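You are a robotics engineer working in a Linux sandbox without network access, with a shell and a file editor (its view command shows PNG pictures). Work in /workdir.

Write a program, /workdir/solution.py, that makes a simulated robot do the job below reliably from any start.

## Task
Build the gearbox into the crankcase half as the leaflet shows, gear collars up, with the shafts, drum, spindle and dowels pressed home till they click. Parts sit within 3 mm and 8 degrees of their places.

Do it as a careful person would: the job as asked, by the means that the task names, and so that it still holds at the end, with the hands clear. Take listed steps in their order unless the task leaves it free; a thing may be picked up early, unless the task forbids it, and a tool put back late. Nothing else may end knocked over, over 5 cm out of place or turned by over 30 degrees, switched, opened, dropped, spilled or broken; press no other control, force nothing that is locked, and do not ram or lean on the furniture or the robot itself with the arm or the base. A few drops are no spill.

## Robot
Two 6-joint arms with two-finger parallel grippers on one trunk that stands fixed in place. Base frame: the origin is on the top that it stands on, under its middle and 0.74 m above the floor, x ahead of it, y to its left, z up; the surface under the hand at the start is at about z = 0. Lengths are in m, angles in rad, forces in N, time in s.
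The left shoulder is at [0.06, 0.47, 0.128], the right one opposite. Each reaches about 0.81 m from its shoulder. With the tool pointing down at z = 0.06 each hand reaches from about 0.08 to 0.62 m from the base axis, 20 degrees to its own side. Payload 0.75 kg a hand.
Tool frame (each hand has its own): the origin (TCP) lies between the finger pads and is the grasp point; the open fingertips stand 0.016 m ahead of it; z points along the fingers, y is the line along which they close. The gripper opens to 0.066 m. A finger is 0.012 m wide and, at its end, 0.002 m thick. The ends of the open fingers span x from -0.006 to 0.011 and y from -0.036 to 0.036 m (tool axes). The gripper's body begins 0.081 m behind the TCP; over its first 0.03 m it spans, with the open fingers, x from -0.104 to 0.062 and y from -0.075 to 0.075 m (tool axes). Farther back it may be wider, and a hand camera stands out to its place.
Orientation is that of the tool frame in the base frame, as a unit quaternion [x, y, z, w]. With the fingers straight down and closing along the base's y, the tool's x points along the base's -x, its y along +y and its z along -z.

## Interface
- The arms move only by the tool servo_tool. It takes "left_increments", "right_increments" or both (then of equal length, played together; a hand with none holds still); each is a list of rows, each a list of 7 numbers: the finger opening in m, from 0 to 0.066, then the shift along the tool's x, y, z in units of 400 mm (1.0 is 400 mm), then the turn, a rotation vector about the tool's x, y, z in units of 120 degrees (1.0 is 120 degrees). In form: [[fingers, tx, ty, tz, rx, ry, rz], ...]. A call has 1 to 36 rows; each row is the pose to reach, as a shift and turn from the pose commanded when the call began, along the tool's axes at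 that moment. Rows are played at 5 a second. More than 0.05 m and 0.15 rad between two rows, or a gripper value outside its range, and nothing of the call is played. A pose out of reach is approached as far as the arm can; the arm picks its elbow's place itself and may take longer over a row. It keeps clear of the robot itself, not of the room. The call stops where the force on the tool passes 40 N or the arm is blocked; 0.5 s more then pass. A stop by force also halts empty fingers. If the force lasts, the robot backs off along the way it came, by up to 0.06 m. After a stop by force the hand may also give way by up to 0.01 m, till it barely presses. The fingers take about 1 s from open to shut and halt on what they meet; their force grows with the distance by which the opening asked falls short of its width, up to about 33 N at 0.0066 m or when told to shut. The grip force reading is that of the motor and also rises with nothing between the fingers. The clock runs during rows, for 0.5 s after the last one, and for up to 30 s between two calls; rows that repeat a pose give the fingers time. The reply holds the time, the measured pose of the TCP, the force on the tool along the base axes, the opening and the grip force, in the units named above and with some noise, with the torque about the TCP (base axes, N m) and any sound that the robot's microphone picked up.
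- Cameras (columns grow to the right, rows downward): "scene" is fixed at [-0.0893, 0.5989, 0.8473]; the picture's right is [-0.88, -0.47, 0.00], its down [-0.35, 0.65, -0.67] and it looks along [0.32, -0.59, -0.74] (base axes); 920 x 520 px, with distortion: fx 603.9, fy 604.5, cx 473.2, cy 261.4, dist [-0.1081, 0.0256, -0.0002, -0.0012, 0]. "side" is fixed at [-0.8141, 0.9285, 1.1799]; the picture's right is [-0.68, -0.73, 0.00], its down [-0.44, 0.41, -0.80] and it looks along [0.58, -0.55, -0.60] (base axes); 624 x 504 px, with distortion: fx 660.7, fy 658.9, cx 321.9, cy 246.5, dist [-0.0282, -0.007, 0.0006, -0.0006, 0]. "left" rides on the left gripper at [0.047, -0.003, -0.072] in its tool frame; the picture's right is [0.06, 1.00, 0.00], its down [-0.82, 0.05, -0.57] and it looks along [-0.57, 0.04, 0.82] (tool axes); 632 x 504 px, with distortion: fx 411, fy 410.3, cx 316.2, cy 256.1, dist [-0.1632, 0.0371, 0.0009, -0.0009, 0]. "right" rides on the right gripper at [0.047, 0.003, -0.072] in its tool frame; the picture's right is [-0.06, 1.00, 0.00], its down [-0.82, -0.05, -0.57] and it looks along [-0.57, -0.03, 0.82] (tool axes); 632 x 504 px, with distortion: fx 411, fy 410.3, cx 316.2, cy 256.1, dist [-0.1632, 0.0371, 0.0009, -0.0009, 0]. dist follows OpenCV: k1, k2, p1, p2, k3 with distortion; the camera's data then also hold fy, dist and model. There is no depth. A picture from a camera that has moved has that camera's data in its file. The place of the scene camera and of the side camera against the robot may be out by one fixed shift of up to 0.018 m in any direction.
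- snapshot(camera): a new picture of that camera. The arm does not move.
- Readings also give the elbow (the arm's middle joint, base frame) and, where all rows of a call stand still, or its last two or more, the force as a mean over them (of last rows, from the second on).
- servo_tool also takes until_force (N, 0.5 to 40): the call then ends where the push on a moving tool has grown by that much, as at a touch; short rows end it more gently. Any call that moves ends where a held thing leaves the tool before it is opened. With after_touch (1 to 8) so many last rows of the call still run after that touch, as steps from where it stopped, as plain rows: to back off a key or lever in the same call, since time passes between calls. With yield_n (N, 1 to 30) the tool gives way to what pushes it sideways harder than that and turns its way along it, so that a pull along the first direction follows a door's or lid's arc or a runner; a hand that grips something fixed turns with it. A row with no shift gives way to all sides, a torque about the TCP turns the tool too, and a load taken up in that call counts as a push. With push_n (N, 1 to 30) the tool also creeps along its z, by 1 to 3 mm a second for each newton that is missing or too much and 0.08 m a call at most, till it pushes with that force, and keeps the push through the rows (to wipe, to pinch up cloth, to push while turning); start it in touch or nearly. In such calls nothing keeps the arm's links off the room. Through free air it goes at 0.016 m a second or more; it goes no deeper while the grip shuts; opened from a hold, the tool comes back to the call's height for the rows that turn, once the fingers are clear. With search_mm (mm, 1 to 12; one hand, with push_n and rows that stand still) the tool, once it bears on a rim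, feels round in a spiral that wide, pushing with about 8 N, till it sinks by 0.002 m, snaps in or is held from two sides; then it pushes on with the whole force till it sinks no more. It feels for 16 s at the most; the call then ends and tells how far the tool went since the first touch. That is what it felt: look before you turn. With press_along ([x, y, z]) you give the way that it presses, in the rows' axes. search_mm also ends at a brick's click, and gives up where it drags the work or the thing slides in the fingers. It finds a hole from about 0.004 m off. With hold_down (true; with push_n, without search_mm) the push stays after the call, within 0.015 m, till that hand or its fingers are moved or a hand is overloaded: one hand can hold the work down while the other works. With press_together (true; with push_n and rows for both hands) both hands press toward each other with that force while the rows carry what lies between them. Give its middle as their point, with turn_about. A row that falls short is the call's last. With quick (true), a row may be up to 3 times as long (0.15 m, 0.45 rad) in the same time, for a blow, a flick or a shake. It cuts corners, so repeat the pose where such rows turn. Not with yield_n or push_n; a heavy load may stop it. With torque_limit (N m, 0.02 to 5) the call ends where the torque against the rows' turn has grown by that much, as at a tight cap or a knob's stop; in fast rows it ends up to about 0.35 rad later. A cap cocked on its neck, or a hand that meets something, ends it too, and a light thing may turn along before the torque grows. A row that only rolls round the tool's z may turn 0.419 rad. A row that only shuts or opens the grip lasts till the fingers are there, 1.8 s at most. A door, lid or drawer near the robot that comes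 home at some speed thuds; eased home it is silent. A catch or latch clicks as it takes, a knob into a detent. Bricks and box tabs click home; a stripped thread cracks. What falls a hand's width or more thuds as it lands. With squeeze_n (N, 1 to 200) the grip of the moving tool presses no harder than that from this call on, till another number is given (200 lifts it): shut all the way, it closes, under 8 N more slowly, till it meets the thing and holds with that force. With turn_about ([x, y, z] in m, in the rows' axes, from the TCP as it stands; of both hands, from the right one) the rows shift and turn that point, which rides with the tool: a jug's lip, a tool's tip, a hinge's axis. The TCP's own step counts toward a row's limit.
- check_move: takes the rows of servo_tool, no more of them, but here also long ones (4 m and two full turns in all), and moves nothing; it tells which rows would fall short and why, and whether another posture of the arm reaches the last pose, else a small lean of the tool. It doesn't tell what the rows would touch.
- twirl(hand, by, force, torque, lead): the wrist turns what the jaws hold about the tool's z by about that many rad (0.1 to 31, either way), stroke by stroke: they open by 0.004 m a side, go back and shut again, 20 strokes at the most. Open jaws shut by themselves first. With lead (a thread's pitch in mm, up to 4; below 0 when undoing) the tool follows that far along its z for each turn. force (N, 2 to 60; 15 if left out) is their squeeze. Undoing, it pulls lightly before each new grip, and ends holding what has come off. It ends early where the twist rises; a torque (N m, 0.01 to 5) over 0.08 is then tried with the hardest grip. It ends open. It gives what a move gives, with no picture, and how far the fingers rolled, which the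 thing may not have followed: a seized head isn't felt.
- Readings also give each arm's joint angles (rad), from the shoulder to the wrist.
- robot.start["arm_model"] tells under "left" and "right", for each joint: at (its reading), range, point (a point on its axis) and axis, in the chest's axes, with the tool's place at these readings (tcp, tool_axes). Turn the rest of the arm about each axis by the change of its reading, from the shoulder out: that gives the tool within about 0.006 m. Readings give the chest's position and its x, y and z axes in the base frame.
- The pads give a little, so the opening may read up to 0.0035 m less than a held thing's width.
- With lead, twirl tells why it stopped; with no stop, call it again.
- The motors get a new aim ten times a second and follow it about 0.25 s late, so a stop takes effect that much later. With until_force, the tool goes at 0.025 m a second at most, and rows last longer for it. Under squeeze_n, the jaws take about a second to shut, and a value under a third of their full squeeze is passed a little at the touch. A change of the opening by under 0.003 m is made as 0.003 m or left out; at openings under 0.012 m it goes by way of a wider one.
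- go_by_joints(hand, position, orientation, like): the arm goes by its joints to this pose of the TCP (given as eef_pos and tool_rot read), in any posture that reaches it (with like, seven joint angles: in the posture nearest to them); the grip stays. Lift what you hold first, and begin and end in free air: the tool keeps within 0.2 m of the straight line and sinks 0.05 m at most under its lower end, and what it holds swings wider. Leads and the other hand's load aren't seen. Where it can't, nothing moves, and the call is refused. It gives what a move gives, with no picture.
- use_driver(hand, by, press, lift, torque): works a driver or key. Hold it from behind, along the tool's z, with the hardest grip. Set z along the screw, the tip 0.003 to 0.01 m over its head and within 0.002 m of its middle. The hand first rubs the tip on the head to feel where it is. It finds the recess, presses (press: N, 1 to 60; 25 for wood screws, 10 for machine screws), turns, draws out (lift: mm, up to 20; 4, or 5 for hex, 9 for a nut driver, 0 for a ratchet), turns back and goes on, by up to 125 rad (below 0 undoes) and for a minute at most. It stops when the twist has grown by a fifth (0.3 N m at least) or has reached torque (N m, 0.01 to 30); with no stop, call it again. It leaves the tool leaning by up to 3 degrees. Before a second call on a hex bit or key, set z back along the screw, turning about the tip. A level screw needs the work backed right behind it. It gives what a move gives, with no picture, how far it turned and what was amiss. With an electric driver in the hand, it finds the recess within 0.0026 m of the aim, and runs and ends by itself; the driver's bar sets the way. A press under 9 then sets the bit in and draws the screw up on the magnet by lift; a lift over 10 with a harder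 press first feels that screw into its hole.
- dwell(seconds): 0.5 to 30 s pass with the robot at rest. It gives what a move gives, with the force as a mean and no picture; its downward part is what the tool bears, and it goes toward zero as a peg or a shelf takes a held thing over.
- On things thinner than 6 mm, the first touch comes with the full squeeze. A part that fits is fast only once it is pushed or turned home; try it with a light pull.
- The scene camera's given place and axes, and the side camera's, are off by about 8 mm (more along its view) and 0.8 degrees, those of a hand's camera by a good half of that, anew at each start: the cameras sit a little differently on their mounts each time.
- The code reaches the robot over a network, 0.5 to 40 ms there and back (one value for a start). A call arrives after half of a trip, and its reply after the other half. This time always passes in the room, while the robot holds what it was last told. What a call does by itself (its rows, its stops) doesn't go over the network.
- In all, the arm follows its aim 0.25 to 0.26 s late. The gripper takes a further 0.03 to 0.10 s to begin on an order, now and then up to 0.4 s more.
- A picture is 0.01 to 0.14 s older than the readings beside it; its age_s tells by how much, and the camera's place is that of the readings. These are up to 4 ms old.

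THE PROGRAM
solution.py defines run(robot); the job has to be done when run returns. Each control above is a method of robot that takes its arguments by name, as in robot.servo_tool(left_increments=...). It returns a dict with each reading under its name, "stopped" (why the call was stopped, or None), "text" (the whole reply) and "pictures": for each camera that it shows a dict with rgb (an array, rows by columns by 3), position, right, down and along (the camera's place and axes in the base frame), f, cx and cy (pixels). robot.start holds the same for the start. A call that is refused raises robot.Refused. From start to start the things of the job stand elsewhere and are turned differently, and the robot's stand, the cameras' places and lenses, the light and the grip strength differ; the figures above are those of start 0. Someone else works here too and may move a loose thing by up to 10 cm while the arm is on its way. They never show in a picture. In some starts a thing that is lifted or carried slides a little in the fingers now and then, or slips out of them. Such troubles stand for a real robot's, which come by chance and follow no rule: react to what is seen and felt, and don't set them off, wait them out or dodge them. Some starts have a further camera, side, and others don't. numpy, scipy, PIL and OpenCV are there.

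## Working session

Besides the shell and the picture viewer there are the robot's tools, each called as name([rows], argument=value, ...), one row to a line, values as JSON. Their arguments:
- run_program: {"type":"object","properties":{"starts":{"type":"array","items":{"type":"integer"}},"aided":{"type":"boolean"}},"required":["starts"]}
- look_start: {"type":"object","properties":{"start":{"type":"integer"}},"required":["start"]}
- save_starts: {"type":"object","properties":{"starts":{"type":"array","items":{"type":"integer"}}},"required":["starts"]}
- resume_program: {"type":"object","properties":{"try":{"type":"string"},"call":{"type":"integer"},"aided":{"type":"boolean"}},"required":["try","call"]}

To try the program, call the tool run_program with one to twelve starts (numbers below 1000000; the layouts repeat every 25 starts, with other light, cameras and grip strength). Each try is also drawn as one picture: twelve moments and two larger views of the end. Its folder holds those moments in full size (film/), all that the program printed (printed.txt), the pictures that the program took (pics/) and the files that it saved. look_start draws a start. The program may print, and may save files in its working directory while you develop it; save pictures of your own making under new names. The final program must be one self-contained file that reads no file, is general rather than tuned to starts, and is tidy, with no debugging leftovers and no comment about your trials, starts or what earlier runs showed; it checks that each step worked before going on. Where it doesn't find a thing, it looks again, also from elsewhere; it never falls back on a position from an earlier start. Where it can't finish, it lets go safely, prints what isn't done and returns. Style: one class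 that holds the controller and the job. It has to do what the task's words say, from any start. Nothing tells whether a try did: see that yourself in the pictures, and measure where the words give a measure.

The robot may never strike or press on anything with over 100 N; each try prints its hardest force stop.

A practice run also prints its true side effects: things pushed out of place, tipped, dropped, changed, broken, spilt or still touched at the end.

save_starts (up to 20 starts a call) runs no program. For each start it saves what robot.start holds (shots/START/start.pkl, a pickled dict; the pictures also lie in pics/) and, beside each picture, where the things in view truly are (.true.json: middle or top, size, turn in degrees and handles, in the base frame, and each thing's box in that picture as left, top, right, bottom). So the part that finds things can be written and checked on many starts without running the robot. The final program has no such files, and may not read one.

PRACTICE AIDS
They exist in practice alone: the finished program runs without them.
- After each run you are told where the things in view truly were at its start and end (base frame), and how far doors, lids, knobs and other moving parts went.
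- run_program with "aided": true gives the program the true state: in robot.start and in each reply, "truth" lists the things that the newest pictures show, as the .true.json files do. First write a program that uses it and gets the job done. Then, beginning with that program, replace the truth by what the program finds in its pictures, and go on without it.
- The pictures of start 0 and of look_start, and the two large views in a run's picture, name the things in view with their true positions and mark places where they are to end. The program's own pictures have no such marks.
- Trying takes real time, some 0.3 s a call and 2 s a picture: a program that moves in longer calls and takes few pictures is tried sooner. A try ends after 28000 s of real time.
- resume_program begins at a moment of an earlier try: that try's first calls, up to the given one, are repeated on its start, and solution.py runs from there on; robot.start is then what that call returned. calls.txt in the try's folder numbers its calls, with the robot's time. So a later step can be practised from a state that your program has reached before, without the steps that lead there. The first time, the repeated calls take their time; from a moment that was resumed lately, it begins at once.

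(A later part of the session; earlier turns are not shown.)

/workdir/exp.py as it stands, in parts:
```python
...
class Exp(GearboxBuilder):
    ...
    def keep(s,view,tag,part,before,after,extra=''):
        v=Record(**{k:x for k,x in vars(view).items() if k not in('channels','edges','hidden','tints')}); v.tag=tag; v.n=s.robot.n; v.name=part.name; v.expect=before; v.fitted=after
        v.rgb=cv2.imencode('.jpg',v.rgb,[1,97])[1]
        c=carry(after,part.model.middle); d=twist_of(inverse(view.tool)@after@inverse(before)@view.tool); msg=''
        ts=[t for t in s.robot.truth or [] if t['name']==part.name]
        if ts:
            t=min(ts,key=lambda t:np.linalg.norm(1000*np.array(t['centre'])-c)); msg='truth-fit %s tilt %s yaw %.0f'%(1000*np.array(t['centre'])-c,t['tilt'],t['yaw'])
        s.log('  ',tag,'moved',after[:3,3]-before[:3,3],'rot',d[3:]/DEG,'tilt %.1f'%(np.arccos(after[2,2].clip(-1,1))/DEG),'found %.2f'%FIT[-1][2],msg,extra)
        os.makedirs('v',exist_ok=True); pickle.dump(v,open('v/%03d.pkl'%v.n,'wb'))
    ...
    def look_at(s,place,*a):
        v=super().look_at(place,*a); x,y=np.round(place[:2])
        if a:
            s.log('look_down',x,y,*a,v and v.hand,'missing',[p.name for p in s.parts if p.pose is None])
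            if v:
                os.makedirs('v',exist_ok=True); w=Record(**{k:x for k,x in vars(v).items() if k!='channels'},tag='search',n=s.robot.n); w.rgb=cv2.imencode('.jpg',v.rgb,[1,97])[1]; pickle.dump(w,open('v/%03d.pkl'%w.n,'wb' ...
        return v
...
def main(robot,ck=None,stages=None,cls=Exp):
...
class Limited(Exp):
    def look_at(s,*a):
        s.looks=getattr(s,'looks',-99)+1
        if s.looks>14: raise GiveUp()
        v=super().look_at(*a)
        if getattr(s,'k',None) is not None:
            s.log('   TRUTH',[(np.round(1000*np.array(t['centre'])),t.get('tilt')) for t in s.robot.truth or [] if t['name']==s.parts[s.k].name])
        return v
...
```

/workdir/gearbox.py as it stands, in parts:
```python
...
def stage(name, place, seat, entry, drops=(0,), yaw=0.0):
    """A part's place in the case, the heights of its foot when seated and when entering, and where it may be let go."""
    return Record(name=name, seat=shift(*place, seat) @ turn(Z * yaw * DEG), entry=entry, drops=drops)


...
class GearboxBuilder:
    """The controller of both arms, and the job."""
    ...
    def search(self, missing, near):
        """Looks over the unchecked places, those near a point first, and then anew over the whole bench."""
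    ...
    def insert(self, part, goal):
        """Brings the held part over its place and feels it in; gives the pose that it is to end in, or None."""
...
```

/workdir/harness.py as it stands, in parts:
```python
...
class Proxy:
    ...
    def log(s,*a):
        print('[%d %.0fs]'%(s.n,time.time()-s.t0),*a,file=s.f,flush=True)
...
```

```bash
cd /workdir && for s in 2 5 7 9 12 14; do echo "== $s"; grep -a -E "STAGE|seat " runs/056_start$s/log.txt | cut -c1-190 | head -70; done | head -300
```

```text
== 2
[93 165s] STAGE 0 countershaft done
[125 209s] STAGE 1 mainshaft done
[145 238s]    seat moved [ 0.1 -0.1  1. ] rot [ 0.1 -0.  -0.2] tilt 0.0 found 0.64 truth-fit [ 1.1  0.  -0.6] tilt 0 yaw 29 drop 77.4 -> up 1.0
[145 238s] STAGE 2 largest countershaft gear done
[179 296s]    seat moved [ 0.1 -0.3 -0.2] rot [ 0.1 -0.1 -0.1] tilt 0.1 found 0.51 truth-fit [ 51.1  13.8 -29.4] tilt 180 yaw -138 drop 61.4 -> up -0.2
[179 296s] STAGE 3 small mainshaft gear done
[199 328s]    seat moved [-0.3  0.1  0.8] rot [-0.   0.1 -0.3] tilt 0.2 found 0.63 truth-fit [ 2.  -0.1 -0.7] tilt 0 yaw 163 drop 61.4 -> up 0.8
[199 328s] STAGE 4 large countershaft gear done
[268 431s]    seat moved [-0.  -0.1 -0.5] rot [ 32.6 -26.6 -11.7] tilt 43.7 found 0.16 truth-fit [ -6.9  -4.3 -12.5] tilt 48 yaw -151 drop 40.4 -> up 0.4
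[268 431s] STAGE 5 shift fork done
[287 477s]    seat moved [-0. -0. -0.] rot [-1.7  0.3 -0.7] tilt 1.9 found 0.15 truth-fit [  1.1  -0.8 -55.9] tilt 3 yaw 51 drop 45.4 -> up -0.3
[287 477s] STAGE 6 medium mainshaft gear done
[307 505s]    seat moved [-0.1 -0.2 -0.1] rot [4.5 5.9 1.6] tilt 7.5 found 0.24 truth-fit [ 10.6 -43.  -84. ] tilt 26 yaw -177 drop 45.4 -> up 12.0
[357 690s] STAGE 7 small countershaft gear FAILED
[381 719s]    seat moved [0.  0.1 0.5] rot [-2.6  0.2  0.3] tilt 2.5 found 0.18 truth-fit [ -4.4   3.9 -19.6] tilt 39 yaw 153 drop 24.4 -> NOT SEEN
[413 801s] STAGE 8 shift fork FAILED
[430 851s]    seat moved [-0.1  0.1 -0. ] rot [ 1.7 10.8  0.4] tilt 10.9 found 0.14 truth-fit [-127.   -48.1 -120.2] tilt 180 yaw 54 drop 29.4 -> NOT SEEN
[532 1022s]    seat moved [ 0.3 -0.2 -3.6] rot [1.4 1.2 0.9] tilt 2.0 found 0.58 truth-fit [ 0.5 -1.6  1.1] tilt 4 yaw 121 drop 4.7 -> up 5.2
[568 1163s]    seat moved [ 0.5  0.4 -2.8] rot [-3.  -3.3  0.5] tilt 4.4 found 0.40 truth-fit [ 0.2 -1.8 -1.1] tilt 4 yaw 122 drop 4.6 -> up 4.9
[603 1271s]    seat moved [ 0.1 -0.3 -3.9] rot [ 0.2 -1.6  0.2] tilt 1.6 found 0.51 truth-fit [ 0.2 -1.2 -0.1] tilt 3 yaw 134 drop 4.5 -> up 5.0
[639 1383s]    seat moved [ 0.3  0.4 -2.7] rot [-1.5 -1.9  0.5] tilt 2.4 found 0.43 truth-fit [ 0.6 -1.9 -0.4] tilt 3 yaw 133 drop 4.1 -> up 4.9
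[676 1507s]    seat moved [-0.6 -0.3 -2.1] rot [ 1.9 -4.7 -0.6] tilt 5.1 found 0.35 truth-fit [ 0.9 -1.5 -1.8] tilt 3 yaw 134 drop 4.9 -> up 4.9
[716 1623s]    seat moved [ 0.5  0.4 -2.9] rot [-2.2 -3.5  0.9] tilt 4.2 found 0.41 truth-fit [ 0.6 -2.  -1. ] tilt 4 yaw 142 drop 4.3 -> up 4.9
[750 1711s]    seat moved [ 0.  -0.2  3.8] rot [ 0.3 -0.6  0.2] tilt 0.6 found 0.41 truth-fit [ 0.8 -1.1  1.2] tilt 4 yaw 141 drop 4.0 -> up 3.8
[787 1784s]    seat moved [ 0.1 -0.2 -2.8] rot [-0.5 -4.7  0.8] tilt 4.8 found 0.36 truth-fit [ 0.7 -1.7 -1.2] tilt 4 yaw 142 drop 4.2 -> up 4.6
[820 1890s]    seat moved [-0.  -0.2 -2.4] rot [-0.2 -5.  -0.5] tilt 5.0 found 0.37 truth-fit [ 0.7 -1.7 -1.4] tilt 4 yaw 141 drop 4.5 -> up 4.9
[854 1989s]    seat moved [ 0.3 -0.1 -2.6] rot [-0.8 -5.1  0.6] tilt 5.2 found 0.35 truth-fit [ 1.1 -1.6 -1.3] tilt 4 yaw 140 drop 4.5 -> up 4.8
[892 2087s]    seat moved [ 0.1 -0.2 -3.6] rot [ 0.2 -1.5 -0.2] tilt 1.5 found 0.51 truth-fit [ 0.7 -1.3  0.7] tilt 3 yaw 153 drop 4.7 -> up 5.1
[893 2088s] STAGE 9 large mainshaft gear FAILED
[916 2126s]    seat moved [ 0.5 -0.2 -0.6] rot [ 0.2 -0.   0. ] tilt 0.2 found 0.51 truth-fit [  1.    0.1 -14.4] tilt 3 yaw -84 drop 29.4 -> up -0.6
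[916 2126s] STAGE 10 smallest countershaft gear done
[966 2228s]    seat moved [ 0.1 -0.3  0.3] rot [ 0.  -0.  -0.1] tilt 0.0 found 0.56 truth-fit [ 1.5 -0.4  4.7] tilt 177 yaw -77 drop 16.4 -> up 0.3
[966 2228s] STAGE 11 thrust washer done
[986 2289s]    seat moved [-0.7  0.3  0.2] rot [-0.  0. -0.] tilt 0.0 found 0.53 truth-fit [  1.8  -0.7 -15.5] tilt 3 yaw 147 drop 16.4 -> up 0.2
[986 2289s] STAGE 12 thrust washer done
[1007 2331s]    seat moved [ 0. -0. -0.] rot [-0.6  0.5 -0.3] tilt 0.8 found 0.34  drop 0.0 -> up -0.1
[1101 2454s] STAGE 13 kick spindle done
[1125 2523s]    seat moved [-0.   0.   0.1] rot [-0.1  0.4 -0.1] tilt 0.4 found 0.23 truth-fit [131.3 -92.2 -56.5] tilt 90 yaw -174 drop 0.0 -> up 0.1
[1284 2842s] STAGE 14 shift drum done
[1339 2949s]    seat moved [ 0.  -0.   0.2] rot [ 8.8 -4.4  5.6] tilt 11.1 found 0.18 truth-fit [-110.1  -12.4 -124.1] tilt 90 yaw 35 drop 87.9 -> NOT SEEN
[1418 3080s]    seat moved [ 0.1 -0.1  1.1] rot [ 0.2 -0.2  0.5] tilt 0.2 found 0.49 truth-fit [ 1.8 -2.3 -0.7] tilt 0 yaw 94 drop 0.8 -> up 1.1
[1419 3082s] STAGE 15 kick pinion done
[1441 3108s]    seat moved [-0.1 -0.   0.2] rot [16.5  4.2  8.4] tilt 18.9 found 0.35 truth-fit [  7.1 -48.6 -21. ] tilt 180 yaw -90 drop 16.9 -> up -0.1
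[1441 3108s] STAGE 16 oil strainer done
[1464 3141s]    seat moved [ 0.  0. -0.] rot [-0. -0. -0.] tilt 0.0 found 0.45  drop 0.0 -> up -0.0
[1565 3273s]    seat moved [-0.1 -0.3  1.3] rot [-0.1 -0.3  0. ] tilt 0.3 found 0.51  drop 2.0 -> up 1.3
[1583 3290s] STAGE 17 case dowel done
[1605 3323s]    seat moved [-0. -0. -0.] rot [0.2 0.4 0.1] tilt 0.4 found 0.38  drop 0.0 -> up -0.0
[1707 3467s]    seat moved [0.  0.2 0.6] rot [ 0.  -0.1  0.1] tilt 0.2 found 0.53  drop 0.9 -> up 0.6
[1799 3606s]    seat moved [-0.1  0.2  0.9] rot [-0.  -0.2 -0. ] tilt 0.2 found 0.51  drop 2.0 -> up 0.9
[1812 3622s] STAGE 18 case dowel done
== 5
[92 162s] STAGE 0 countershaft done
[124 202s] STAGE 1 mainshaft done
[144 232s]    seat moved [-0.1  0.1  0.7] rot [-0.1 -0.1 -0. ] tilt 0.1 found 0.61 truth-fit [-4.3  0.4 -0.5] tilt 0 yaw -33 drop 77.6 -> up 0.7
[144 232s] STAGE 2 largest countershaft gear done
[166 275s]    seat moved [0. 0. 0.] rot [-0.8 -2.  -0.2] tilt 2.2 found 0.22 truth-fit [ -4.9   0.5 -66. ] tilt 0 yaw -82 drop 61.6 -> up -0.1
[166 275s] STAGE 3 small mainshaft gear done
[185 298s]    seat moved [ 0.1 -0.1  1.1] rot [ 0. -0.  0.] tilt 0.1 found 0.59 truth-fit [-4.6  0.7 -0.9] tilt 0 yaw -58 drop 61.6 -> up 1.1
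[185 298s] STAGE 4 large countershaft gear done
[207 326s]    seat moved [0.  0.  0.3] rot [-1.8 -1.8  0.4] tilt 2.5 found 0.08 truth-fit [ -8.8  -0.9 -26.1] tilt 53 yaw -149 drop 40.6 -> NOT SEEN
[251 437s] STAGE 5 shift fork FAILED
[269 478s]    seat moved [-0.  0. -0.] rot [-1.9  0.2 -0.7] tilt 2.1 found 0.18 truth-fit [ -4.8  -0.2 -48.1] tilt 0 yaw -119 drop 45.6 -> up 0.1
[269 478s] STAGE 6 medium mainshaft gear done
[288 507s]    seat moved [ 0.3  0.3 -2.2] rot [-1.8  1.6 -0.6] tilt 2.5 found 0.25 truth-fit [ -5.6   0.8 -13.5] tilt 10 yaw -58 drop 45.6 -> up 32.6
[319 622s]    seat moved [-0.1 -0.  -3.2] rot [ 3.8 -8.8 -2. ] tilt 9.8 found 0.61 truth-fit [-5.7  0.8 -0.2] tilt 10 yaw -62 drop 32.0 -> up 32.6
[352 737s]    seat moved [ 0.   0.1 -3.7] rot [ 4.1 -8.3 -2.2] tilt 9.5 found 0.62 truth-fit [-5.8  0.5 -0.2] tilt 9 yaw -46 drop 32.0 -> up 32.0
[383 869s]    seat moved [-0.1  0.1 -3.5] rot [ 2.1 -9.3 -0.4] tilt 9.6 found 0.61 truth-fit [-5.3  0.8 -0.2] tilt 9 yaw -26 drop 31.8 -> up 32.3
[419 1009s]    seat moved [-0.1  0.1 -3.2] rot [ 2.  -9.9 -0.9] tilt 10.2 found 0.60 truth-fit [-5.6  0.7 -0.7] tilt 10 yaw -15 drop 31.8 -> up 32.7
[451 1183s]    seat moved [-0.1 -0.  -1.6] rot [ 1.  -3.3 -0.1] tilt 3.4 found 0.52 truth-fit [-4.7  0.5 -0.6] tilt 3 yaw -5 drop 15.6 -> up 16.2
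[483 1315s]    seat moved [-0.1  0.  -1.3] rot [ 0.9 -2.9 -0.1] tilt 3.0 found 0.52 truth-fit [-4.7  0.6 -0.4] tilt 2 yaw -7 drop 15.3 -> up 16.7
[515 1407s]    seat moved [-0.3 -0.  -1.3] rot [-0.1 -2.6 -0.7] tilt 2.6 found 0.53 truth-fit [-4.4  0.7 -0.3] tilt 2 yaw -7 drop 14.9 -> up 16.7
[552 1528s]    seat moved [-0.4  0.  -1.5] rot [-0.4 -2.4  0. ] tilt 2.4 found 0.52 truth-fit [-4.5  0.7 -0.3] tilt 2 yaw -10 drop 15.0 -> up 16.3
[585 1634s]    seat moved [-0.4  0.  -1.4] rot [-0.4 -2.8 -0.7] tilt 2.8 found 0.52 truth-fit [-4.4  0.6 -0.6] tilt 2 yaw -9 drop 15.2 -> up 16.6
[619 1730s]    seat moved [-0.4  0.  -1.4] rot [-0.3 -2.4  0.1] tilt 2.4 found 0.50 truth-fit [-4.6  0.6 -0.2] tilt 1 yaw -10 drop 15.1 -> up 16.4
[653 1803s]    seat moved [-0.2  0.  -1.4] rot [ 0.3 -3.  -0.3] tilt 3.0 found 0.50 truth-fit [-4.5  0.5 -0.2] tilt 2 yaw -9 drop 14.9 -> up 16.4
[685 1902s]    seat moved [-0.2  0.  -1.4] rot [ 0.6 -3.1 -0.1] tilt 3.2 found 0.53 truth-fit [-4.7  0.6 -0.8] tilt 3 yaw -9 drop 14.9 -> up 16.6
[721 2003s]    seat moved [-0.3 -0.1 -1.4] rot [ 0.1 -1.4  0.3] tilt 1.4 found 0.51 truth-fit [-4.7  0.6 -0.2] tilt 1 yaw 1 drop 14.9 -> up 16.3
[722 2004s] STAGE 7 small countershaft gear FAILED
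[741 2029s]    seat moved [ 0.  -0.1 -0.1] rot [  7.5 -11.1  -7.9] tilt 14.7 found 0.14 truth-fit [ -1.1 -17.  -20. ] tilt 56 yaw -149 drop 24.6 -> NOT SEEN
[773 2119s] STAGE 8 shift fork FAILED
[800 2160s]    seat moved [-0.1  0.3  1.9] rot [-0.3  0.1  0.3] tilt 0.2 found 0.44 truth-fit [-4.4 -0.   5.9] tilt 5 yaw -17 drop 29.6 -> up 1.9
[800 2160s] STAGE 9 large mainshaft gear done
[834 2472s] STAGE 10 smallest countershaft gear FAILED
[852 2517s]    seat moved [ 0.2 -0.2  0.4] rot [ 0.1 -0.  -0.1] tilt 0.0 found 0.58 truth-fit [-5.7  1.1  7.1] tilt 5 yaw -23 drop 16.6 -> up 0.4
[852 2517s] STAGE 11 thrust washer done
[887 2666s]    seat moved [-0.1  0.   0.4] rot [ 0. -0. -0.] tilt 0.0 found 0.64 truth-fit [-5.2  0.6  2.2] tilt 2 yaw 147 drop 16.6 -> up 0.4
[887 2666s] STAGE 12 thrust washer done
[909 2694s]    seat moved [ 0.1 -0.2 -0.2] rot [ 1.6 -1.3  0.5] tilt 2.1 found 0.44  drop 0.0 -> up -0.1
[999 2802s]    seat moved [-0.1  0.2 -0.2] rot [1.8 0.5 2.1] tilt 2.8 found 0.15  drop 3.2 -> NOT SEEN
[1124 2955s] STAGE 13 kick spindle done
[1147 2997s]    seat moved [-0.  -0.   0.1] rot [ 0.5 -0.   0.2] tilt 0.6 found 0.17 truth-fit [105.8  -2.  -56.5] tilt 90 yaw 178 drop 0.0 -> NOT SEEN
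[1182 3059s] STAGE 14 shift drum done
[1204 3090s]    seat moved [0.3 0.  0.1] rot [-1.9 -0.1  5.6] tilt 0.2 found 0.42 truth-fit [-4.3  0.1  0.4] tilt 0 yaw -174 drop 88.1 -> up 0.1
[1204 3090s] STAGE 15 kick pinion done
[1223 3116s]    seat moved [-0.   0.   0.1] rot [5.3 9.3 0.7] tilt 10.7 found 0.44 truth-fit [-7.2 -3.9 -3.9] tilt 0 yaw -90 drop 17.1 -> up 15.1
[1251 3154s]    seat moved [-0.1  0.  -0.9] rot [ 3.8 -6.5  2. ] tilt 6.9 found 0.37 truth-fit [-3.5 -0.7 -8.7] tilt 0 yaw -90 drop 5.0 -> up -2.5
[1252 3156s] STAGE 16 oil strainer done
[1275 3198s]    seat moved [-0.   0.1 -0. ] rot [0. 0. 0.] tilt 0.0 found 0.43  drop 0.0 -> up -0.0
[1359 3339s]    seat moved [-0.1 -0.2  0.7] rot [-0.  -0.1 -0.1] tilt 0.2 found 0.51  drop 2.5 -> up 0.7
[1373 3351s] STAGE 17 case dowel done
[1398 3387s]    seat moved [-0.  -0.1 -0. ] rot [0.1 0.2 0. ] tilt 0.2 found 0.35  drop 0.0 -> up -0.0
[1483 3484s] STAGE 18 case dowel FAILED
== 7
[93 165s] STAGE 0 countershaft done
[129 210s] STAGE 1 mainshaft done
[151 238s]    seat moved [ 0.2 -0.1  0.9] rot [ 0.2 -0.  -0.5] tilt 0.0 found 0.66 truth-fit [-2.3  2.2 -1.2] tilt 0 yaw 139 drop 77.5 -> up 0.9
[151 238s] STAGE 2 largest countershaft gear done
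[171 272s]    seat moved [ 0.2 -0.1 -0. ] rot [-0.  -0.1 -0.1] tilt 0.1 found 0.42 truth-fit [-2.5  1.9 -0.6] tilt 0 yaw -89 drop 61.5 -> up -0.0
[171 272s] STAGE 3 small mainshaft gear done
[197 326s]    seat moved [0.2 0.2 1. ] rot [-0.1 -0.1 -0.1] tilt 0.1 found 0.65 truth-fit [-2.2  1.9 -1.2] tilt 0 yaw 154 drop 61.5 -> up 1.0
[197 326s] STAGE 4 large countershaft gear done
[242 386s]    seat moved [0.1 0.  0.1] rot [ 20.8  -4.9 -11.5] tilt 23.9 found 0.13 truth-fit [  8.6  -8.6 -55.1] tilt 90 yaw -52 drop 40.5 -> NOT SEEN
[275 469s] STAGE 5 shift fork FAILED
[294 496s]    seat moved [ 0.  -0.  -0.1] rot [ 0.1 -3.3  0.1] tilt 3.3 found 0.20 truth-fit [ -2.8   2.  -48.3] tilt 0 yaw -16 drop 45.5 -> up -0.0
[294 496s] STAGE 6 medium mainshaft gear done
[314 523s]    seat moved [ 0.1 -0.1 -0.2] rot [  6.2 -11.7   2.1] tilt 13.4 found 0.22 truth-fit [ -4.1   2.3 -38.6] tilt 3 yaw 158 drop 45.5 -> up 9.5
[348 604s]    seat moved [ 0.2  0.  -2.2] rot [ 1.5 -2.  -0.5] tilt 2.5 found 0.54 truth-fit [-1.7  1.5 -1.2] tilt 2 yaw 156 drop 9.1 -> up 9.6
[384 678s]    seat moved [ 0.3  0.1 -2.4] rot [ 2.  -2.4 -0.5] tilt 3.1 found 0.53 truth-fit [-1.7  1.7 -0.9] tilt 3 yaw 165 drop 9.6 -> up 9.4
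[416 770s]    seat moved [ 0.4  0.  -2.6] rot [ 2.2 -2.5 -0.6] tilt 3.4 found 0.52 truth-fit [-1.7  1.6 -0.8] tilt 3 yaw 162 drop 8.9 -> up 9.1
[455 884s]    seat moved [ 0.3  0.1 -2.5] rot [ 2.  -2.4 -1. ] tilt 3.2 found 0.55 truth-fit [-1.5  2.  -0.9] tilt 3 yaw 160 drop 8.8 -> up 9.2
[490 992s]    seat moved [ 0.3  0.1 -2.5] rot [ 1.8 -2.1 -0.2] tilt 2.7 found 0.53 truth-fit [-1.4  1.8 -1.2] tilt 3 yaw 157 drop 8.8 -> up 9.4
[522 1092s]    seat moved [ 0.2  0.1 -2.4] rot [ 1.4 -2.2 -0.7] tilt 2.7 found 0.52 truth-fit [-1.5  2.  -1. ] tilt 3 yaw 167 drop 8.8 -> up 9.4
[556 1206s]    seat moved [-0.1  0.1 -3.2] rot [ 0.7 -5.3 -0.3] tilt 5.4 found 0.37 truth-fit [-1.1  2.6 -3.1] tilt 2 yaw 174 drop 11.3 -> up 9.2
[593 1346s]    seat moved [ 0.3  0.  -2.5] rot [ 1.9 -1.5 -0.9] tilt 2.6 found 0.54 truth-fit [-1.7  2.1 -0.9] tilt 3 yaw -171 drop 9.1 -> up 9.3
[628 1448s]    seat moved [-0.  -0.3 -1.4] rot [  1.8 -16.9  -2. ] tilt 17.1 found 0.28 truth-fit [ -0.4   4.2 -10.7] tilt 2 yaw -168 drop 17.9 -> up 9.5
[661 1543s]    seat moved [ 0.3  0.  -2.5] rot [ 1.5 -1.7 -1.3] tilt 2.5 found 0.53 truth-fit [-1.5  2.3 -0.9] tilt 3 yaw -171 drop 8.9 -> up 9.3
[693 1643s]    seat moved [ 0.3  0.  -2.6] rot [ 2.2 -2.  -1.1] tilt 3.2 found 0.53 truth-fit [-1.7  2.  -0.9] tilt 3 yaw -174 drop 9.0 -> up 9.3
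[729 1756s]    seat moved [ 0.3  0.1 -2.7] rot [ 1.6 -2.8 -1. ] tilt 3.4 found 0.53 truth-fit [-1.5  1.9 -0.6] tilt 3 yaw -176 drop 9.1 -> up 9.2
[766 1822s]    seat moved [ 0.4  0.1 -2.6] rot [ 2.  -2.7 -0.9] tilt 3.5 found 0.54 truth-fit [-1.6  1.9 -1. ] tilt 3 yaw -177 drop 9.2 -> up 9.1
[767 1823s] STAGE 7 small countershaft gear FAILED
[810 1876s]    seat moved [-0.   0.1  0.7] rot [ 2.5 -2.7  0.6] tilt 3.4 found 0.15 truth-fit [ -9.8   3.7 -14.6] tilt 31 yaw 140 drop 24.5 -> NOT SEEN
[843 1966s] STAGE 8 shift fork FAILED
[861 2006s]    seat moved [ 0.  -0.  -0.2] rot [-2.8 12.1 -1.1] tilt 12.5 found 0.22 truth-fit [ -3.7   4.3 -11. ] tilt 31 yaw 37 drop 29.5 -> NOT SEEN
[900 2117s] STAGE 9 large mainshaft gear FAILED
[921 2154s]    seat moved [ 0.3  0.1 -0.2] rot [ 0. -0. -0.] tilt 0.1 found 0.51 truth-fit [-2.9  1.9  8.7] tilt 3 yaw -120 drop 29.5 -> up -0.2
[921 2154s] STAGE 10 smallest countershaft gear done
[941 2204s]    seat moved [ 0.  -0.1 -0.2] rot [-10.2   2.4  -3.8] tilt 11.2 found 0.14 truth-fit [-38.7  56.6 -88.2] tilt 32 yaw -77 drop 16.5 -> NOT SEEN
[985 2529s] STAGE 11 thrust washer FAILED
[1004 2585s]    seat moved [0.2 0.  0.3] rot [-0.   0.   0.1] tilt 0.0 found 0.61 truth-fit [-2.9  1.3  8.3] tilt 3 yaw -47 drop 16.5 -> up 0.3
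[1004 2586s] STAGE 12 thrust washer done
[1026 2616s]    seat moved [-0.  -0.1 -0.1] rot [-0.2  0.1 -0.1] tilt 0.2 found 0.31  drop 0.0 -> up -0.0
[1114 2737s] STAGE 13 kick spindle done
[1137 2780s]    seat moved [ 0.1 -0.  -0.1] rot [ 2.1 -2.4  0.4] tilt 3.2 found 0.16 truth-fit [ -3.  -18.8 -14.7] tilt 85 yaw 1 drop 0.0 -> NOT SEEN
[1181 2858s] STAGE 14 shift drum FAILED
[1225 2942s]    seat moved [-0.  -0.  -0.5] rot [11.  -3.3  2.4] tilt 11.6 found 0.18 truth-fit [ -20.8   26.5 -110.9] tilt 180 yaw -99 drop 88.0 -> NOT SEEN
[1258 3009s] STAGE 15 kick pinion FAILED
[1277 3033s]    seat moved [-0.1  0.   0.1] rot [-17.4  -7.8  -3.8] tilt 19.3 found 0.31 truth-fit [ 24.6  -4.9 -22. ] tilt 69 yaw -130 drop 17.0 -> up 18.0
[1327 3137s] STAGE 16 oil strainer FAILED
[1371 3244s]    seat moved [-0.  0. -0.] rot [0.1 0.  0. ] tilt 0.1 found 0.43  drop 0.0 -> up -0.0
[1462 3344s] STAGE 17 case dowel FAILED
[1483 3375s]    seat moved [-0. -0. -0.] rot [0.1 0.1 0. ] tilt 0.1 found 0.34  drop 0.0 -> up -0.0
[1581 3557s] STAGE 18 case dowel FAILED
== 9
[95 163s] STAGE 0 countershaft done
[134 214s] STAGE 1 mainshaft done
[154 240s]    seat moved [0.  0.1 1. ] rot [-0.1 -0.   0.1] tilt 0.1 found 0.70 truth-fit [-2.5 -1.7 -1.8] tilt 0 yaw 130 drop 77.3 -> up 1.0
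[154 240s] STAGE 2 largest countershaft gear done
[182 301s]    seat moved [-0.   0.  -0.1] rot [-7.   2.2 -2.6] tilt 7.8 found 0.16 truth-fit [ -2.8  -1.1 -67.1] tilt 0 yaw 117 drop 61.3 -> up 21.1
[229 511s] STAGE 3 small mainshaft gear FAILED
[251 544s]    seat moved [-0.2  0.3  1.1] rot [-0.2 -0.2  0.3] tilt 0.3 found 0.67 truth-fit [-2.5 -2.  -1.6] tilt 0 yaw 83 drop 61.3 -> up 1.1
[251 544s] STAGE 4 large countershaft gear done
[295 605s]    seat moved [0.1 0.  0.5] rot [ 24.2 -36.4  -7.8] tilt 44.4 found 0.18 truth-fit [ 22.  -42.  -57.9] tilt 26 yaw -74 drop 40.3 -> NOT SEEN
[330 705s] STAGE 5 shift fork FAILED
[369 761s]    seat moved [ 0.  -0.  -0.2] rot [9.  4.1 3.2] tilt 10.5 found 0.15 truth-fit [ -0.5  -1.4 -48.6] tilt 0 yaw 63 drop 45.3 -> up 0.1
[369 761s] STAGE 6 medium mainshaft gear done
[387 798s]    seat moved [-0.4 -0.1  0.8] rot [-0.3 -0.   0.2] tilt 0.2 found 0.66 truth-fit [-1.9 -1.6 -1.7] tilt 0 yaw 105 drop 45.3 -> up 0.8
[387 798s] STAGE 7 small countershaft gear done
[406 825s]    seat moved [-0.   0.1  0.5] rot [ 5.1 -3.1  2.5] tilt 5.1 found 0.19 truth-fit [ -3.8  44.7 -81. ] tilt 177 yaw 173 drop 24.3 -> NOT SEEN
[441 921s] STAGE 8 shift fork FAILED
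[474 993s]    seat moved [ 0.1 -0.2 -0.7] rot [-0.  -0.2 -0.1] tilt 0.2 found 0.52 truth-fit [-1.8 -0.6  0.4] tilt 0 yaw -79 drop 29.3 -> up -0.7
[474 993s] STAGE 9 large mainshaft gear done
[495 1030s]    seat moved [-0.1  0.2  0.8] rot [ 0.  -0.1 -0.1] tilt 0.1 found 0.68 truth-fit [-2.  -1.9 -0.1] tilt 0 yaw 60 drop 29.3 -> up 0.8
[495 1030s] STAGE 10 smallest countershaft gear done
[514 1121s]    seat moved [ 0.2 -0.  -0. ] rot [ 0.1  0.  -0.1] tilt 0.0 found 0.42 truth-fit [-2.6 -1.8 -0.4] tilt 0 yaw -21 drop 16.3 -> up -0.0
[514 1121s] STAGE 11 thrust washer done
[531 1196s]    seat moved [-0.1 -0.1 -0.1] rot [ 0.1  0.  -0.1] tilt 0.0 found 0.86 truth-fit [-1.5 -1.3 -0.2] tilt 0 yaw -9 drop 16.3 -> up -0.1
[531 1196s] STAGE 12 thrust washer done
[552 1237s]    seat moved [ 0.  -0.2 -0.2] rot [ 0.2 -0.4 -0. ] tilt 0.4 found 0.38  drop 0.0 -> up -0.2
[702 1493s] STAGE 13 kick spindle done
[754 1634s]    seat moved [-0.  -0.   0.2] rot [-1.8 -0.1 -0.4] tilt 1.9 found 0.18 truth-fit [ -5.  -23.9 -17.2] tilt 89 yaw -18 drop 0.0 -> NOT SEEN
[787 1726s] STAGE 14 shift drum FAILED
[807 1775s]    seat moved [-0.  -0.   0.2] rot [  4.  -12.1   1.4] tilt 12.8 found 0.18 truth-fit [-1610.1  -518.4  -867.3] tilt 90 yaw -170 drop 87.8 -> NOT SEEN
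[840 1836s] STAGE 15 kick pinion FAILED
[867 1866s]    seat moved [-0.2  0.1  0. ] rot [18.5 -1.2  9.1] tilt 20.5 found 0.25 truth-fit [-103.    -3.   -62.2] tilt 90 yaw 90 drop 16.8 -> up 0.0
[867 1866s] STAGE 16 oil strainer done
[889 1904s]    seat moved [0.  0.1 0. ] rot [ 0. -0.  0.] tilt 0.0 found 0.43  drop 0.0 -> up 0.0
[980 2089s]    seat moved [-0.4 -0.1  0.6] rot [ 0.2 -0.2  0.1] tilt 0.3 found 0.52  drop 4.0 -> up 0.6
[995 2106s] STAGE 17 case dowel done
[1043 2203s]    seat moved [ 0.  -0.1 -0. ] rot [0. 0. 0.] tilt 0.1 found 0.44  drop 0.0 -> up -0.0
[1146 2354s]    seat moved [-0.1  0.3  1.5] rot [-0.2 -0.3 -0.2] tilt 0.4 found 0.60  drop 4.0 -> up 1.5
[1162 2373s] STAGE 18 case dowel done
== 12
[111 197s] STAGE 0 countershaft done
[143 235s] STAGE 1 mainshaft done
[163 266s]    seat moved [ 0.1 -0.   0.8] rot [-0.1 -0.   0.4] tilt 0.0 found 0.68 truth-fit [-6.5 -2.1 -0.8] tilt 0 yaw -20 drop 77.6 -> up 0.8
[163 266s] STAGE 2 largest countershaft gear done
[185 307s]    seat moved [ 0.  -0.  -0.2] rot [2.8 2.8 1.1] tilt 4.1 found 0.19 truth-fit [ -6.8  -1.4 -65.3] tilt 0 yaw 133 drop 61.6 -> up 0.1
[185 307s] STAGE 3 small mainshaft gear done
[203 335s]    seat moved [-0.1 -0.1  1.2] rot [-0.1 -0.   0.3] tilt 0.0 found 0.68 truth-fit [-6.6 -1.8 -0.8] tilt 0 yaw -20 drop 61.6 -> up 1.2
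[203 335s] STAGE 4 large countershaft gear done
[248 387s]    seat moved [0.  0.1 0.2] rot [-9.6 13.5  7.4] tilt 17.7 found 0.14 truth-fit [ 30.1 -34.4 -73.8] tilt 127 yaw -58 drop 40.6 -> NOT SEEN
[284 476s] STAGE 5 shift fork FAILED
[308 511s]    seat moved [-0.1 -0.   0.1] rot [-0.6 -3.8  0. ] tilt 3.9 found 0.17 truth-fit [ -6.1  -2.1 -48. ] tilt 0 yaw -95 drop 45.6 -> up 0.2
[308 511s] STAGE 6 medium mainshaft gear done
[326 539s]    seat moved [-0.1  0.3  0.7] rot [-0.2  0.1  0.1] tilt 0.2 found 0.67 truth-fit [-6.5 -1.9 -0.9] tilt 0 yaw 102 drop 45.6 -> up 0.7
[326 539s] STAGE 7 small countershaft gear done
[348 561s]    seat moved [-0.  -0.1 -1. ] rot [19.1 16.3 -5.7] tilt 25.8 found 0.19 truth-fit [-11.    0.6  -3.5] tilt 29 yaw 151 drop 24.6 -> NOT SEEN
[376 625s] STAGE 8 shift fork FAILED
[395 656s]    seat moved [ 0.  -0.  -0.3] rot [4.8 7.4 2. ] tilt 9.0 found 0.24 truth-fit [ -7.2  -1.4 -19.3] tilt 7 yaw 37 drop 29.6 -> up 11.4
[427 782s]    seat moved [ 0.3 -0.1 -3.8] rot [-2.7 -3.6  0.1] tilt 4.5 found 0.52 truth-fit [-6.2 -2.6 -0.3] tilt 7 yaw -160 drop 10.1 -> up 10.6
[460 910s]    seat moved [ 0.1 -0.4 -3.7] rot [1.1 5.5 0.5] tilt 5.6 found 0.64 truth-fit [-5.4 -2.5  0.3] tilt 6 yaw 21 drop 7.2 -> up 7.9
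[493 1043s]    seat moved [ 0.2 -0.4 -3.8] rot [2.3 4.5 0.3] tilt 5.0 found 0.63 truth-fit [-5.4 -1.9  0.6] tilt 4 yaw -171 drop 7.1 -> up 7.7
[524 1212s]    seat moved [ 0.  -0.  -2.2] rot [ 0.9  1.7 -0.2] tilt 1.9 found 0.45 truth-fit [-5.2 -1.9 -0.9] tilt 5 yaw -10 drop 7.0 -> up 7.6
[556 1364s]    seat moved [ 0.2 -0.3 -3.8] rot [1.7 4.4 0.1] tilt 4.7 found 0.61 truth-fit [-5.4 -2.   0.8] tilt 4 yaw 162 drop 7.1 -> up 7.8
[587 1527s]    seat moved [ 0.2  0.  -2.2] rot [ 2.   1.4 -0.5] tilt 2.5 found 0.46 truth-fit [-5.4 -2.  -0.8] tilt 4 yaw -38 drop 7.5 -> up 8.0
[621 1662s]    seat moved [ 0.1 -0.2 -3.1] rot [-1.  -2.2  0.2] tilt 2.4 found 0.55 truth-fit [-6.3 -2.4  0.1] tilt 4 yaw -40 drop 8.1 -> up 8.3
[657 1786s]    seat moved [ 0.2 -0.3 -3.1] rot [-1.4 -2.4  0.4] tilt 2.8 found 0.54 truth-fit [-6.3 -2.5 -0. ] tilt 4 yaw 142 drop 7.3 -> up 8.4
[696 1910s]    seat moved [ 0.1 -0.3 -3. ] rot [-1.5 -2.3 -0.3] tilt 2.7 found 0.56 truth-fit [-6.3 -2.6 -0.2] tilt 4 yaw -37 drop 7.7 -> up 8.4
[730 2043s]    seat moved [ 0.  -0.3 -3.5] rot [0.9 4.4 0.2] tilt 4.5 found 0.65 truth-fit [-5.3 -2.   0.7] tilt 4 yaw 142 drop 7.4 -> up 8.1
[748 2139s]    seat moved [ 0.  -0.2  0.5] rot [-3.6  9.5 -1. ] tilt 10.2 found 0.22 truth-fit [ -6.7  -0.6 -22.8] tilt 4 yaw 146 drop 29.6 -> up 7.0
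[778 2234s]    seat moved [ 0.2 -0.3 -3.2] rot [-1.2 -3.7 -0.3] tilt 3.9 found 0.55 truth-fit [-6.1 -2.7  0.1] tilt 6 yaw -25 drop 7.4 -> up 8.3
[810 2377s]    seat moved [ 0.2 -0.3 -3.6] rot [ 2.3  4.2 -0.6] tilt 4.8 found 0.63 truth-fit [-5.2 -1.9  0.6] tilt 4 yaw 137 drop 7.3 -> up 8.4
[811 2378s] STAGE 9 large mainshaft gear FAILED
[828 2412s]    seat moved [ 0.1 -0.2  0.6] rot [ 0.1 -0.1  0. ] tilt 0.1 found 0.68 truth-fit [-6.7 -1.5 -0.1] tilt 0 yaw -21 drop 29.6 -> up 0.6
[828 2412s] STAGE 10 smallest countershaft gear done
[856 2508s] STAGE 11 thrust washer FAILED
[875 2551s]    seat moved [ 0.2  0.1 -0.2] rot [ 0. -0.  0.] tilt 0.0 found 0.83 truth-fit [-6.9 -1.5  0.3] tilt 0 yaw 157 drop 16.6 -> up -0.2
[875 2551s] STAGE 12 thrust washer done
[894 2578s]    seat moved [-0.1  0.  -0.4] rot [ 0.8 -0.3  0.3] tilt 0.9 found 0.46  drop 0.0 -> up -0.4
[1016 2766s] STAGE 13 kick spindle FAILED
[1035 2816s]    seat moved [-0.1  0.  -0.4] rot [-2.9 -2.3 -1. ] tilt 3.8 found 0.42 truth-fit [ 1.4 -1.5  0.2] tilt 24 yaw -53 drop 0.0 -> up 2.6
[1119 2923s] STAGE 14 shift drum FAILED
[1165 3000s]    seat moved [-0.1  0.   0. ] rot [-0.4 13.7  2.5] tilt 13.7 found 0.18 truth-fit [-23.7 -18.9 -92.9] tilt 21 yaw -105 drop 88.1 -> up 63.1
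[1205 3297s] STAGE 15 kick pinion FAILED
[1224 3317s]    seat moved [-0.   0.  -0.1] rot [ 1.7 -1.  -0.4] tilt 1.7 found 0.25 truth-fit [-16.8  -8.1 -16.6] tilt 85 yaw -71 drop 17.1 -> up -0.0
[1224 3317s] STAGE 16 oil strainer done
[1249 3352s]    seat moved [-0.   0.1  0. ] rot [-0.1 -0.2 -0. ] tilt 0.2 found 0.51  drop 0.0 -> up 0.0
[1336 3464s]    seat moved [ 0.1 -0.3  0.5] rot [-0.1 -0.1 -0.1] tilt 0.2 found 0.55  drop 4.0 -> up 0.5
[1353 3480s] STAGE 17 case dowel done
[1375 3520s]    seat moved [-0.  0. -0.] rot [ 0.  -0.2  0. ] tilt 0.2 found 0.37  drop 0.0 -> up -0.0
[1493 3705s] STAGE 18 case dowel FAILED
== 14
[92 151s] STAGE 0 countershaft done
[124 192s] STAGE 1 mainshaft done
[142 220s]    seat moved [0.3 0.1 0.8] rot [ 0.  -0.2  0.1] tilt 0.2 found 0.66 truth-fit [-0.6 -1.6 -0.8] tilt 0 yaw -49 drop 77.5 -> up 0.8
[142 220s] STAGE 2 largest countershaft gear done
[163 249s]    seat moved [ 0.  -0.   0.2] rot [8.5 1.7 2.8] tilt 9.1 found 0.25 truth-fit [ -0.7  -0.4 -66.8] tilt 0 yaw -136 drop 61.5 -> up 23.9
[225 616s] STAGE 3 small mainshaft gear FAILED
[244 650s]    seat moved [-0.2 -0.2  1. ] rot [-0.1  0.1  0.3] tilt 0.1 found 0.65 truth-fit [ 0.3 -1.5 -1.1] tilt 0 yaw 105 drop 61.5 -> up 1.0
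[244 650s] STAGE 4 large countershaft gear done
[295 703s]    seat moved [ 0. -0. -0.] rot [ -7.4 -13.4  -1.3] tilt 15.0 found 0.15 truth-fit [ 41.  -26.7 -77.8] tilt 135 yaw 15 drop 40.5 -> up 0.8
[295 703s] STAGE 5 shift fork done
[314 743s]    seat moved [-0.1 -0.  -0.1] rot [6.9 2.5 2.4] tilt 7.7 found 0.24 truth-fit [ -0.4  -0.6 -48.2] tilt 0 yaw 44 drop 45.5 -> up 0.0
[314 743s] STAGE 6 medium mainshaft gear done
[333 773s]    seat moved [0.1 0.1 0.8] rot [ 0.1 -0.1  0.2] tilt 0.2 found 0.63 truth-fit [ 0.3 -1.  -0.7] tilt 0 yaw -33 drop 45.5 -> up 0.8
[333 773s] STAGE 7 small countershaft gear done
[354 796s]    seat moved [-0.  -0.1 -0.7] rot [23.  -2.6 -9.1] tilt 24.8 found 0.22 truth-fit [-4.3  1.9 -4.6] tilt 30 yaw 151 drop 24.5 -> NOT SEEN
[388 890s] STAGE 8 shift fork FAILED
[407 940s]    seat moved [-0.1 -0.1  0.5] rot [-7.3  6.1 -2.4] tilt 9.8 found 0.25 truth-fit [  1.6  -0.3 -24.5] tilt 6 yaw 156 drop 29.5 -> up 6.5
[440 1006s]    seat moved [-0.2 -0.2 -2.1] rot [ 0.3  2.3 -0.3] tilt 2.3 found 0.48 truth-fit [ 0.1 -2.3 -1. ] tilt 5 yaw 159 drop 8.8 -> up 8.3
[471 1186s]    seat moved [ 0.1  0.  -2.4] rot [ 1.4  2.8 -0.3] tilt 3.1 found 0.39 truth-fit [ 0.6 -2.4 -0.8] tilt 6 yaw 157 drop 7.9 -> up 8.4
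[501 1355s]    seat moved [ 0.1  0.  -2. ] rot [ 1.8  1.4 -0.3] tilt 2.2 found 0.48 truth-fit [ 0.3 -2.4  0.1] tilt 4 yaw 148 drop 8.5 -> up 8.8
[532 1508s]    seat moved [-0.  -0.1 -2.2] rot [ 1.4  1.8 -0.9] tilt 2.4 found 0.47 truth-fit [ 0.6 -2.6 -0.4] tilt 5 yaw 139 drop 7.9 -> up 8.5
[569 1654s]    seat moved [ 0.2  0.1 -2. ] rot [ 2.6  1.5 -0.1] tilt 3.0 found 0.46 truth-fit [ 0.6 -2.4 -0.9] tilt 5 yaw 131 drop 7.6 -> up 8.3
[599 1787s]    seat moved [ 0.3 -0.3 -3. ] rot [-1.1 -2.8  0.4] tilt 3.0 found 0.52 truth-fit [-0.8 -0.6 -0.7] tilt 5 yaw -40 drop 8.8 -> up 8.6
[632 1907s]    seat moved [ 0.3 -0.3 -3.3] rot [-2.8 -3.   1. ] tilt 4.2 found 0.53 truth-fit [-0.6 -0.4 -0.5] tilt 6 yaw 134 drop 8.1 -> up 8.5
[664 2046s]    seat moved [ 0.1 -0.3 -3.1] rot [-1.3 -2.7  0.2] tilt 3.0 found 0.56 truth-fit [-0.6 -0.4 -0.5] tilt 4 yaw -56 drop 7.5 -> up 8.7
[697 2157s]    seat moved [ 0.2 -0.3 -3.2] rot [-1.8 -2.3 -0. ] tilt 2.9 found 0.53 truth-fit [-0.9 -0.5 -0.4] tilt 4 yaw 125 drop 8.3 -> up 8.4
[733 2271s]    seat moved [ 0.2 -0.2 -3.1] rot [-1.7 -2.3  0. ] tilt 2.9 found 0.54 truth-fit [-0.5 -0.3 -0.6] tilt 4 yaw -55 drop 7.9 -> up 8.4
[769 2415s]    seat moved [ 0.2 -0.3 -3.3] rot [-1.8 -1.8  0.1] tilt 2.6 found 0.54 truth-fit [-0.6 -0.6 -0.4] tilt 4 yaw 122 drop 7.5 -> up 8.2
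[807 2543s]    seat moved [ 0.2 -0.3 -3.1] rot [-1.8 -3.2 -0.2] tilt 3.6 found 0.54 truth-fit [-0.6 -0.7 -0.7] tilt 5 yaw -67 drop 8.3 -> up 8.5
[840 2660s]    seat moved [-0.  -0.2 -2.4] rot [ 0.9  2.2 -1.3] tilt 2.5 found 0.48 truth-fit [ 1.  -2.6  0.6] tilt 4 yaw -76 drop 8.0 -> up 9.0
[841 2661s] STAGE 9 large mainshaft gear FAILED
[860 2689s]    seat moved [ 0.  -0.1  0.5] rot [ 0. -0. -0.] tilt 0.0 found 0.66 truth-fit [-0.5 -0.7  0.8] tilt 0 yaw -40 drop 29.5 -> up 0.5
[860 2689s] STAGE 10 smallest countershaft gear done
[888 2761s] STAGE 11 thrust washer FAILED
[905 2804s]    seat moved [ 0.1 -0.1 -0.2] rot [ 0.1 -0.  -0.1] tilt 0.0 found 0.81 truth-fit [-0.4 -0.7 -0.1] tilt 0 yaw 14 drop 16.5 -> up -0.2
[905 2804s] STAGE 12 thrust washer done
[929 2830s]    seat moved [-0.  -0.1 -0.2] rot [-0.3 -0.  -0.2] tilt 0.4 found 0.37  drop 0.0 -> up -0.1
[1004 2924s] STAGE 13 kick spindle FAILED
[1025 2959s]    seat moved [ 0.1 -0.   0.1] rot [2.4 0.8 1. ] tilt 2.8 found 0.21 truth-fit [-24.8  34.4 -26.2] tilt 91 yaw 37 drop 0.0 -> NOT SEEN
[1056 3031s] STAGE 14 shift drum FAILED
[1076 3082s]    seat moved [-0.2 -1.3  0.2] rot [ 2.1  0.6 -5.9] tilt 0.6 found 0.49 truth-fit [-0.4 -1.4 -5.5] tilt 0 yaw -35 drop 88.0 -> up 0.2
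[1076 3082s] STAGE 15 kick pinion done
[1097 3109s]    seat moved [-0.1 -0.  -0. ] rot [-14.9   3.6  -1.3] tilt 14.9 found 0.40 truth-fit [-79.5 -13.  -61.5] tilt 90 yaw -117 drop 17.0 -> up 18.1
[1235 3268s]    seat moved [-0.1 -0.   0.5] rot [0.1 0.9 2.9] tilt 1.2 found 0.37 truth-fit [-1.2 -1.  -4.2] tilt 0 yaw -89 drop 0.2 -> up -0.0
[1236 3269s] STAGE 16 oil strainer done
[1261 3303s]    seat moved [-0.   0.1 -0. ] rot [ 0. -0.  0.] tilt 0.1 found 0.41  drop 0.0 -> up -0.0
[1354 3395s]    seat moved [-0.3 -0.1  0.8] rot [ 0.2 -0.2  0.2] tilt 0.4 found 0.45  drop 4.0 -> up 0.8
[1367 3410s] STAGE 17 case dowel done
[1404 3505s]    seat moved [ 0.   0.1 -0. ] rot [-0.1 -0.3 -0.1] tilt 0.3 found 0.35  drop 0.0 -> up -0.0
[1492 3603s] STAGE 18 case dowel FAILED
```

```bash
cd /workdir && cat > tmp/t43.py <<'EOF'
import re,glob,collections,numpy as np
d=collections.defaultdict(list)
for f in sorted(glob.glob('runs/05[0-5]_start*/log.txt')+glob.glob('runs/04[0-9]_start*/log.txt')):
    L=open(f,errors='ignore').read().splitlines(); k=None; prev=''
    for l in L:
        m=re.search(r'== checkpoint (\d+)',l)
        if m: k=int(m.group(1))
        if ' seat moved' in l:
            fo=float(re.search(r'found ([\d.]+)',l).group(1)); d[k].append((fo,'NOT' in l,'look_down' in prev))
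        if 'look_down' in l or 'held' in l or 'seat' in l or 'fingers' in l: prev=l
for k in sorted(d,key=lambda k:k or 0):
    a=np.array(d[k],float); print(k,len(a),'found pct',np.percentile(a[:,0],[0,5,25,50]).round(2),'notseen',int(a[:,1].sum()),'looked',int(a[:,2].sum()))
EOF
python tmp/t43.py; cat tmp/dropwrap.py; cat harness.py | head -80; grep -a "checkpoint \(3\|6\|16\|5\)$" runs/056_start{2,9,14,5}/log.txt
```

```text
1 5 found pct [0.16 0.23 0.5  0.53] notseen 1 looked 0
2 42 found pct [0.5  0.5  0.52 0.55] notseen 0 looked 0
3 41 found pct [0.19 0.22 0.25 0.29] notseen 0 looked 0
4 41 found pct [0.49 0.5  0.52 0.53] notseen 0 looked 0
5 48 found pct [0.29 0.32 0.34 0.45] notseen 0 looked 18
6 38 found pct [0.17 0.22 0.29 0.32] notseen 1 looked 1
7 52 found pct [0.41 0.46 0.51 0.53] notseen 0 looked 0
8 40 found pct [0.27 0.3  0.34 0.43] notseen 0 looked 16
9 40 found pct [0.15 0.17 0.48 0.5 ] notseen 2 looked 2
10 39 found pct [0.17 0.48 0.5  0.52] notseen 1 looked 1
11 36 found pct [0.13 0.29 0.49 0.54] notseen 0 looked 0
12 36 found pct [0.48 0.51 0.55 0.57] notseen 0 looked 0
13 3 found pct [0.64 0.64 0.65 0.66] notseen 0 looked 1
14 1 found pct [0.59 0.59 0.59 0.59] notseen 0 looked 0
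15 39 found pct [0.1  0.13 0.46 0.47] notseen 3 looked 3
16 32 found pct [0.29 0.36 0.45 0.58] notseen 0 looked 0
17 59 found pct [0.28 0.42 0.47 0.49] notseen 1 looked 1
18 32 found pct [0.32 0.45 0.47 0.49] notseen 0 looked 1
import sys; sys.path.insert(0,'/workdir')
from exp import *
def run(robot):
    for k in range(2,19): DROPS[k]=['T']
    main(robot,None,range(0,19),Limited)
"""Dev only: logging proxy, checkpoints."""
import pickle, time, os, re, traceback, numpy as np
np.set_printoptions(precision=1, suppress=True, linewidth=170)
class Proxy:
    def __init__(s, robot, n0=0):
        s._r=robot; s.start=robot.start; s.Refused=robot.Refused; s.n=n0; s.f=open('log.txt','w'); s.t0=time.time(); s.truth=robot.start.get('truth'); s.spent={}
    def log(s,*a):
        print('[%d %.0fs]'%(s.n,time.time()-s.t0),*a,file=s.f,flush=True)
    def __getattr__(s,name):
        fn=getattr(s._r,name)
        def call(**kw):
            t=time.time(); r=fn(**kw); s.n+=1; s.spent[name]=s.spent.get(name,0)+time.time()-t
            if r.get('truth') is not None: s.truth=r['truth']
            if name!='snapshot':
                extra=[l for l in r['text'].split('\n') if not re.match(r'(t:|left_|right_|chest |left joints allow|right joints allow)',l) and l.strip()]
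                if extra or r.get('stopped'): s.log('   <%s>'%name,r.get('stopped'),'|',' / '.join(extra)[:300])
            return r
        return call
def state(b): return {k:v for k,v in b.__dict__.items() if k not in('robot','reading')}
runs/056_start2/log.txt:[145 238s] == checkpoint 3
runs/056_start2/log.txt:[199 328s] == checkpoint 5
runs/056_start2/log.txt:[268 431s] == checkpoint 6
runs/056_start2/log.txt:[1419 3082s] == checkpoint 16
runs/056_start9/log.txt:[154 240s] == checkpoint 3
runs/056_start9/log.txt:[251 544s] == checkpoint 5
runs/056_start9/log.txt:[330 705s] == checkpoint 6
runs/056_start9/log.txt:[840 1836s] == checkpoint 16
runs/056_start14/log.txt:[142 220s] == checkpoint 3
runs/056_start14/log.txt:[244 650s] == checkpoint 5
runs/056_start14/log.txt:[295 703s] == checkpoint 6
runs/056_start14/log.txt:[1076 3082s] == checkpoint 16
runs/056_start5/log.txt:[144 232s] == checkpoint 3
runs/056_start5/log.txt:[185 298s] == checkpoint 5
runs/056_start5/log.txt:[251 437s] == checkpoint 6
runs/056_start5/log.txt:[1204 3090s] == checkpoint 16
```

```bash
cd /workdir && cat > tmp/probewrap.py <<'EOF'
import sys; sys.path.insert(0,'/workdir')
from exp import *
class Probe(Exp):
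    def probe(s,part,k,tag):
        seat=s.case@part.stage.seat
        v=GearboxBuilder.look_at(s,seat[:3,3],200,35)
        if v:
            w=Record(**{k:x for k,x in vars(v).items() if k!='channels'}); w.rgb=cv2.imencode('.jpg',v.rgb,[1,97])[1]
            os.makedirs('p',exist_ok=True); pickle.dump(w,open('p/%02d%s.pkl'%(k,tag),'wb'))
    def build_in(s,part):
        k=[p is part for p in s.parts].index(True); test=k in (2,3,5,6,8,9,10,11,12,15,16)
        if test: s.probe(part,k,'n')
        r=super().build_in(part)
        if test and r: s.probe(part,k,'p')
        return r
def run(robot): main(robot,cls=Probe)
EOF
cp tmp/probewrap.py solution.py
```

```text
(no output)
```

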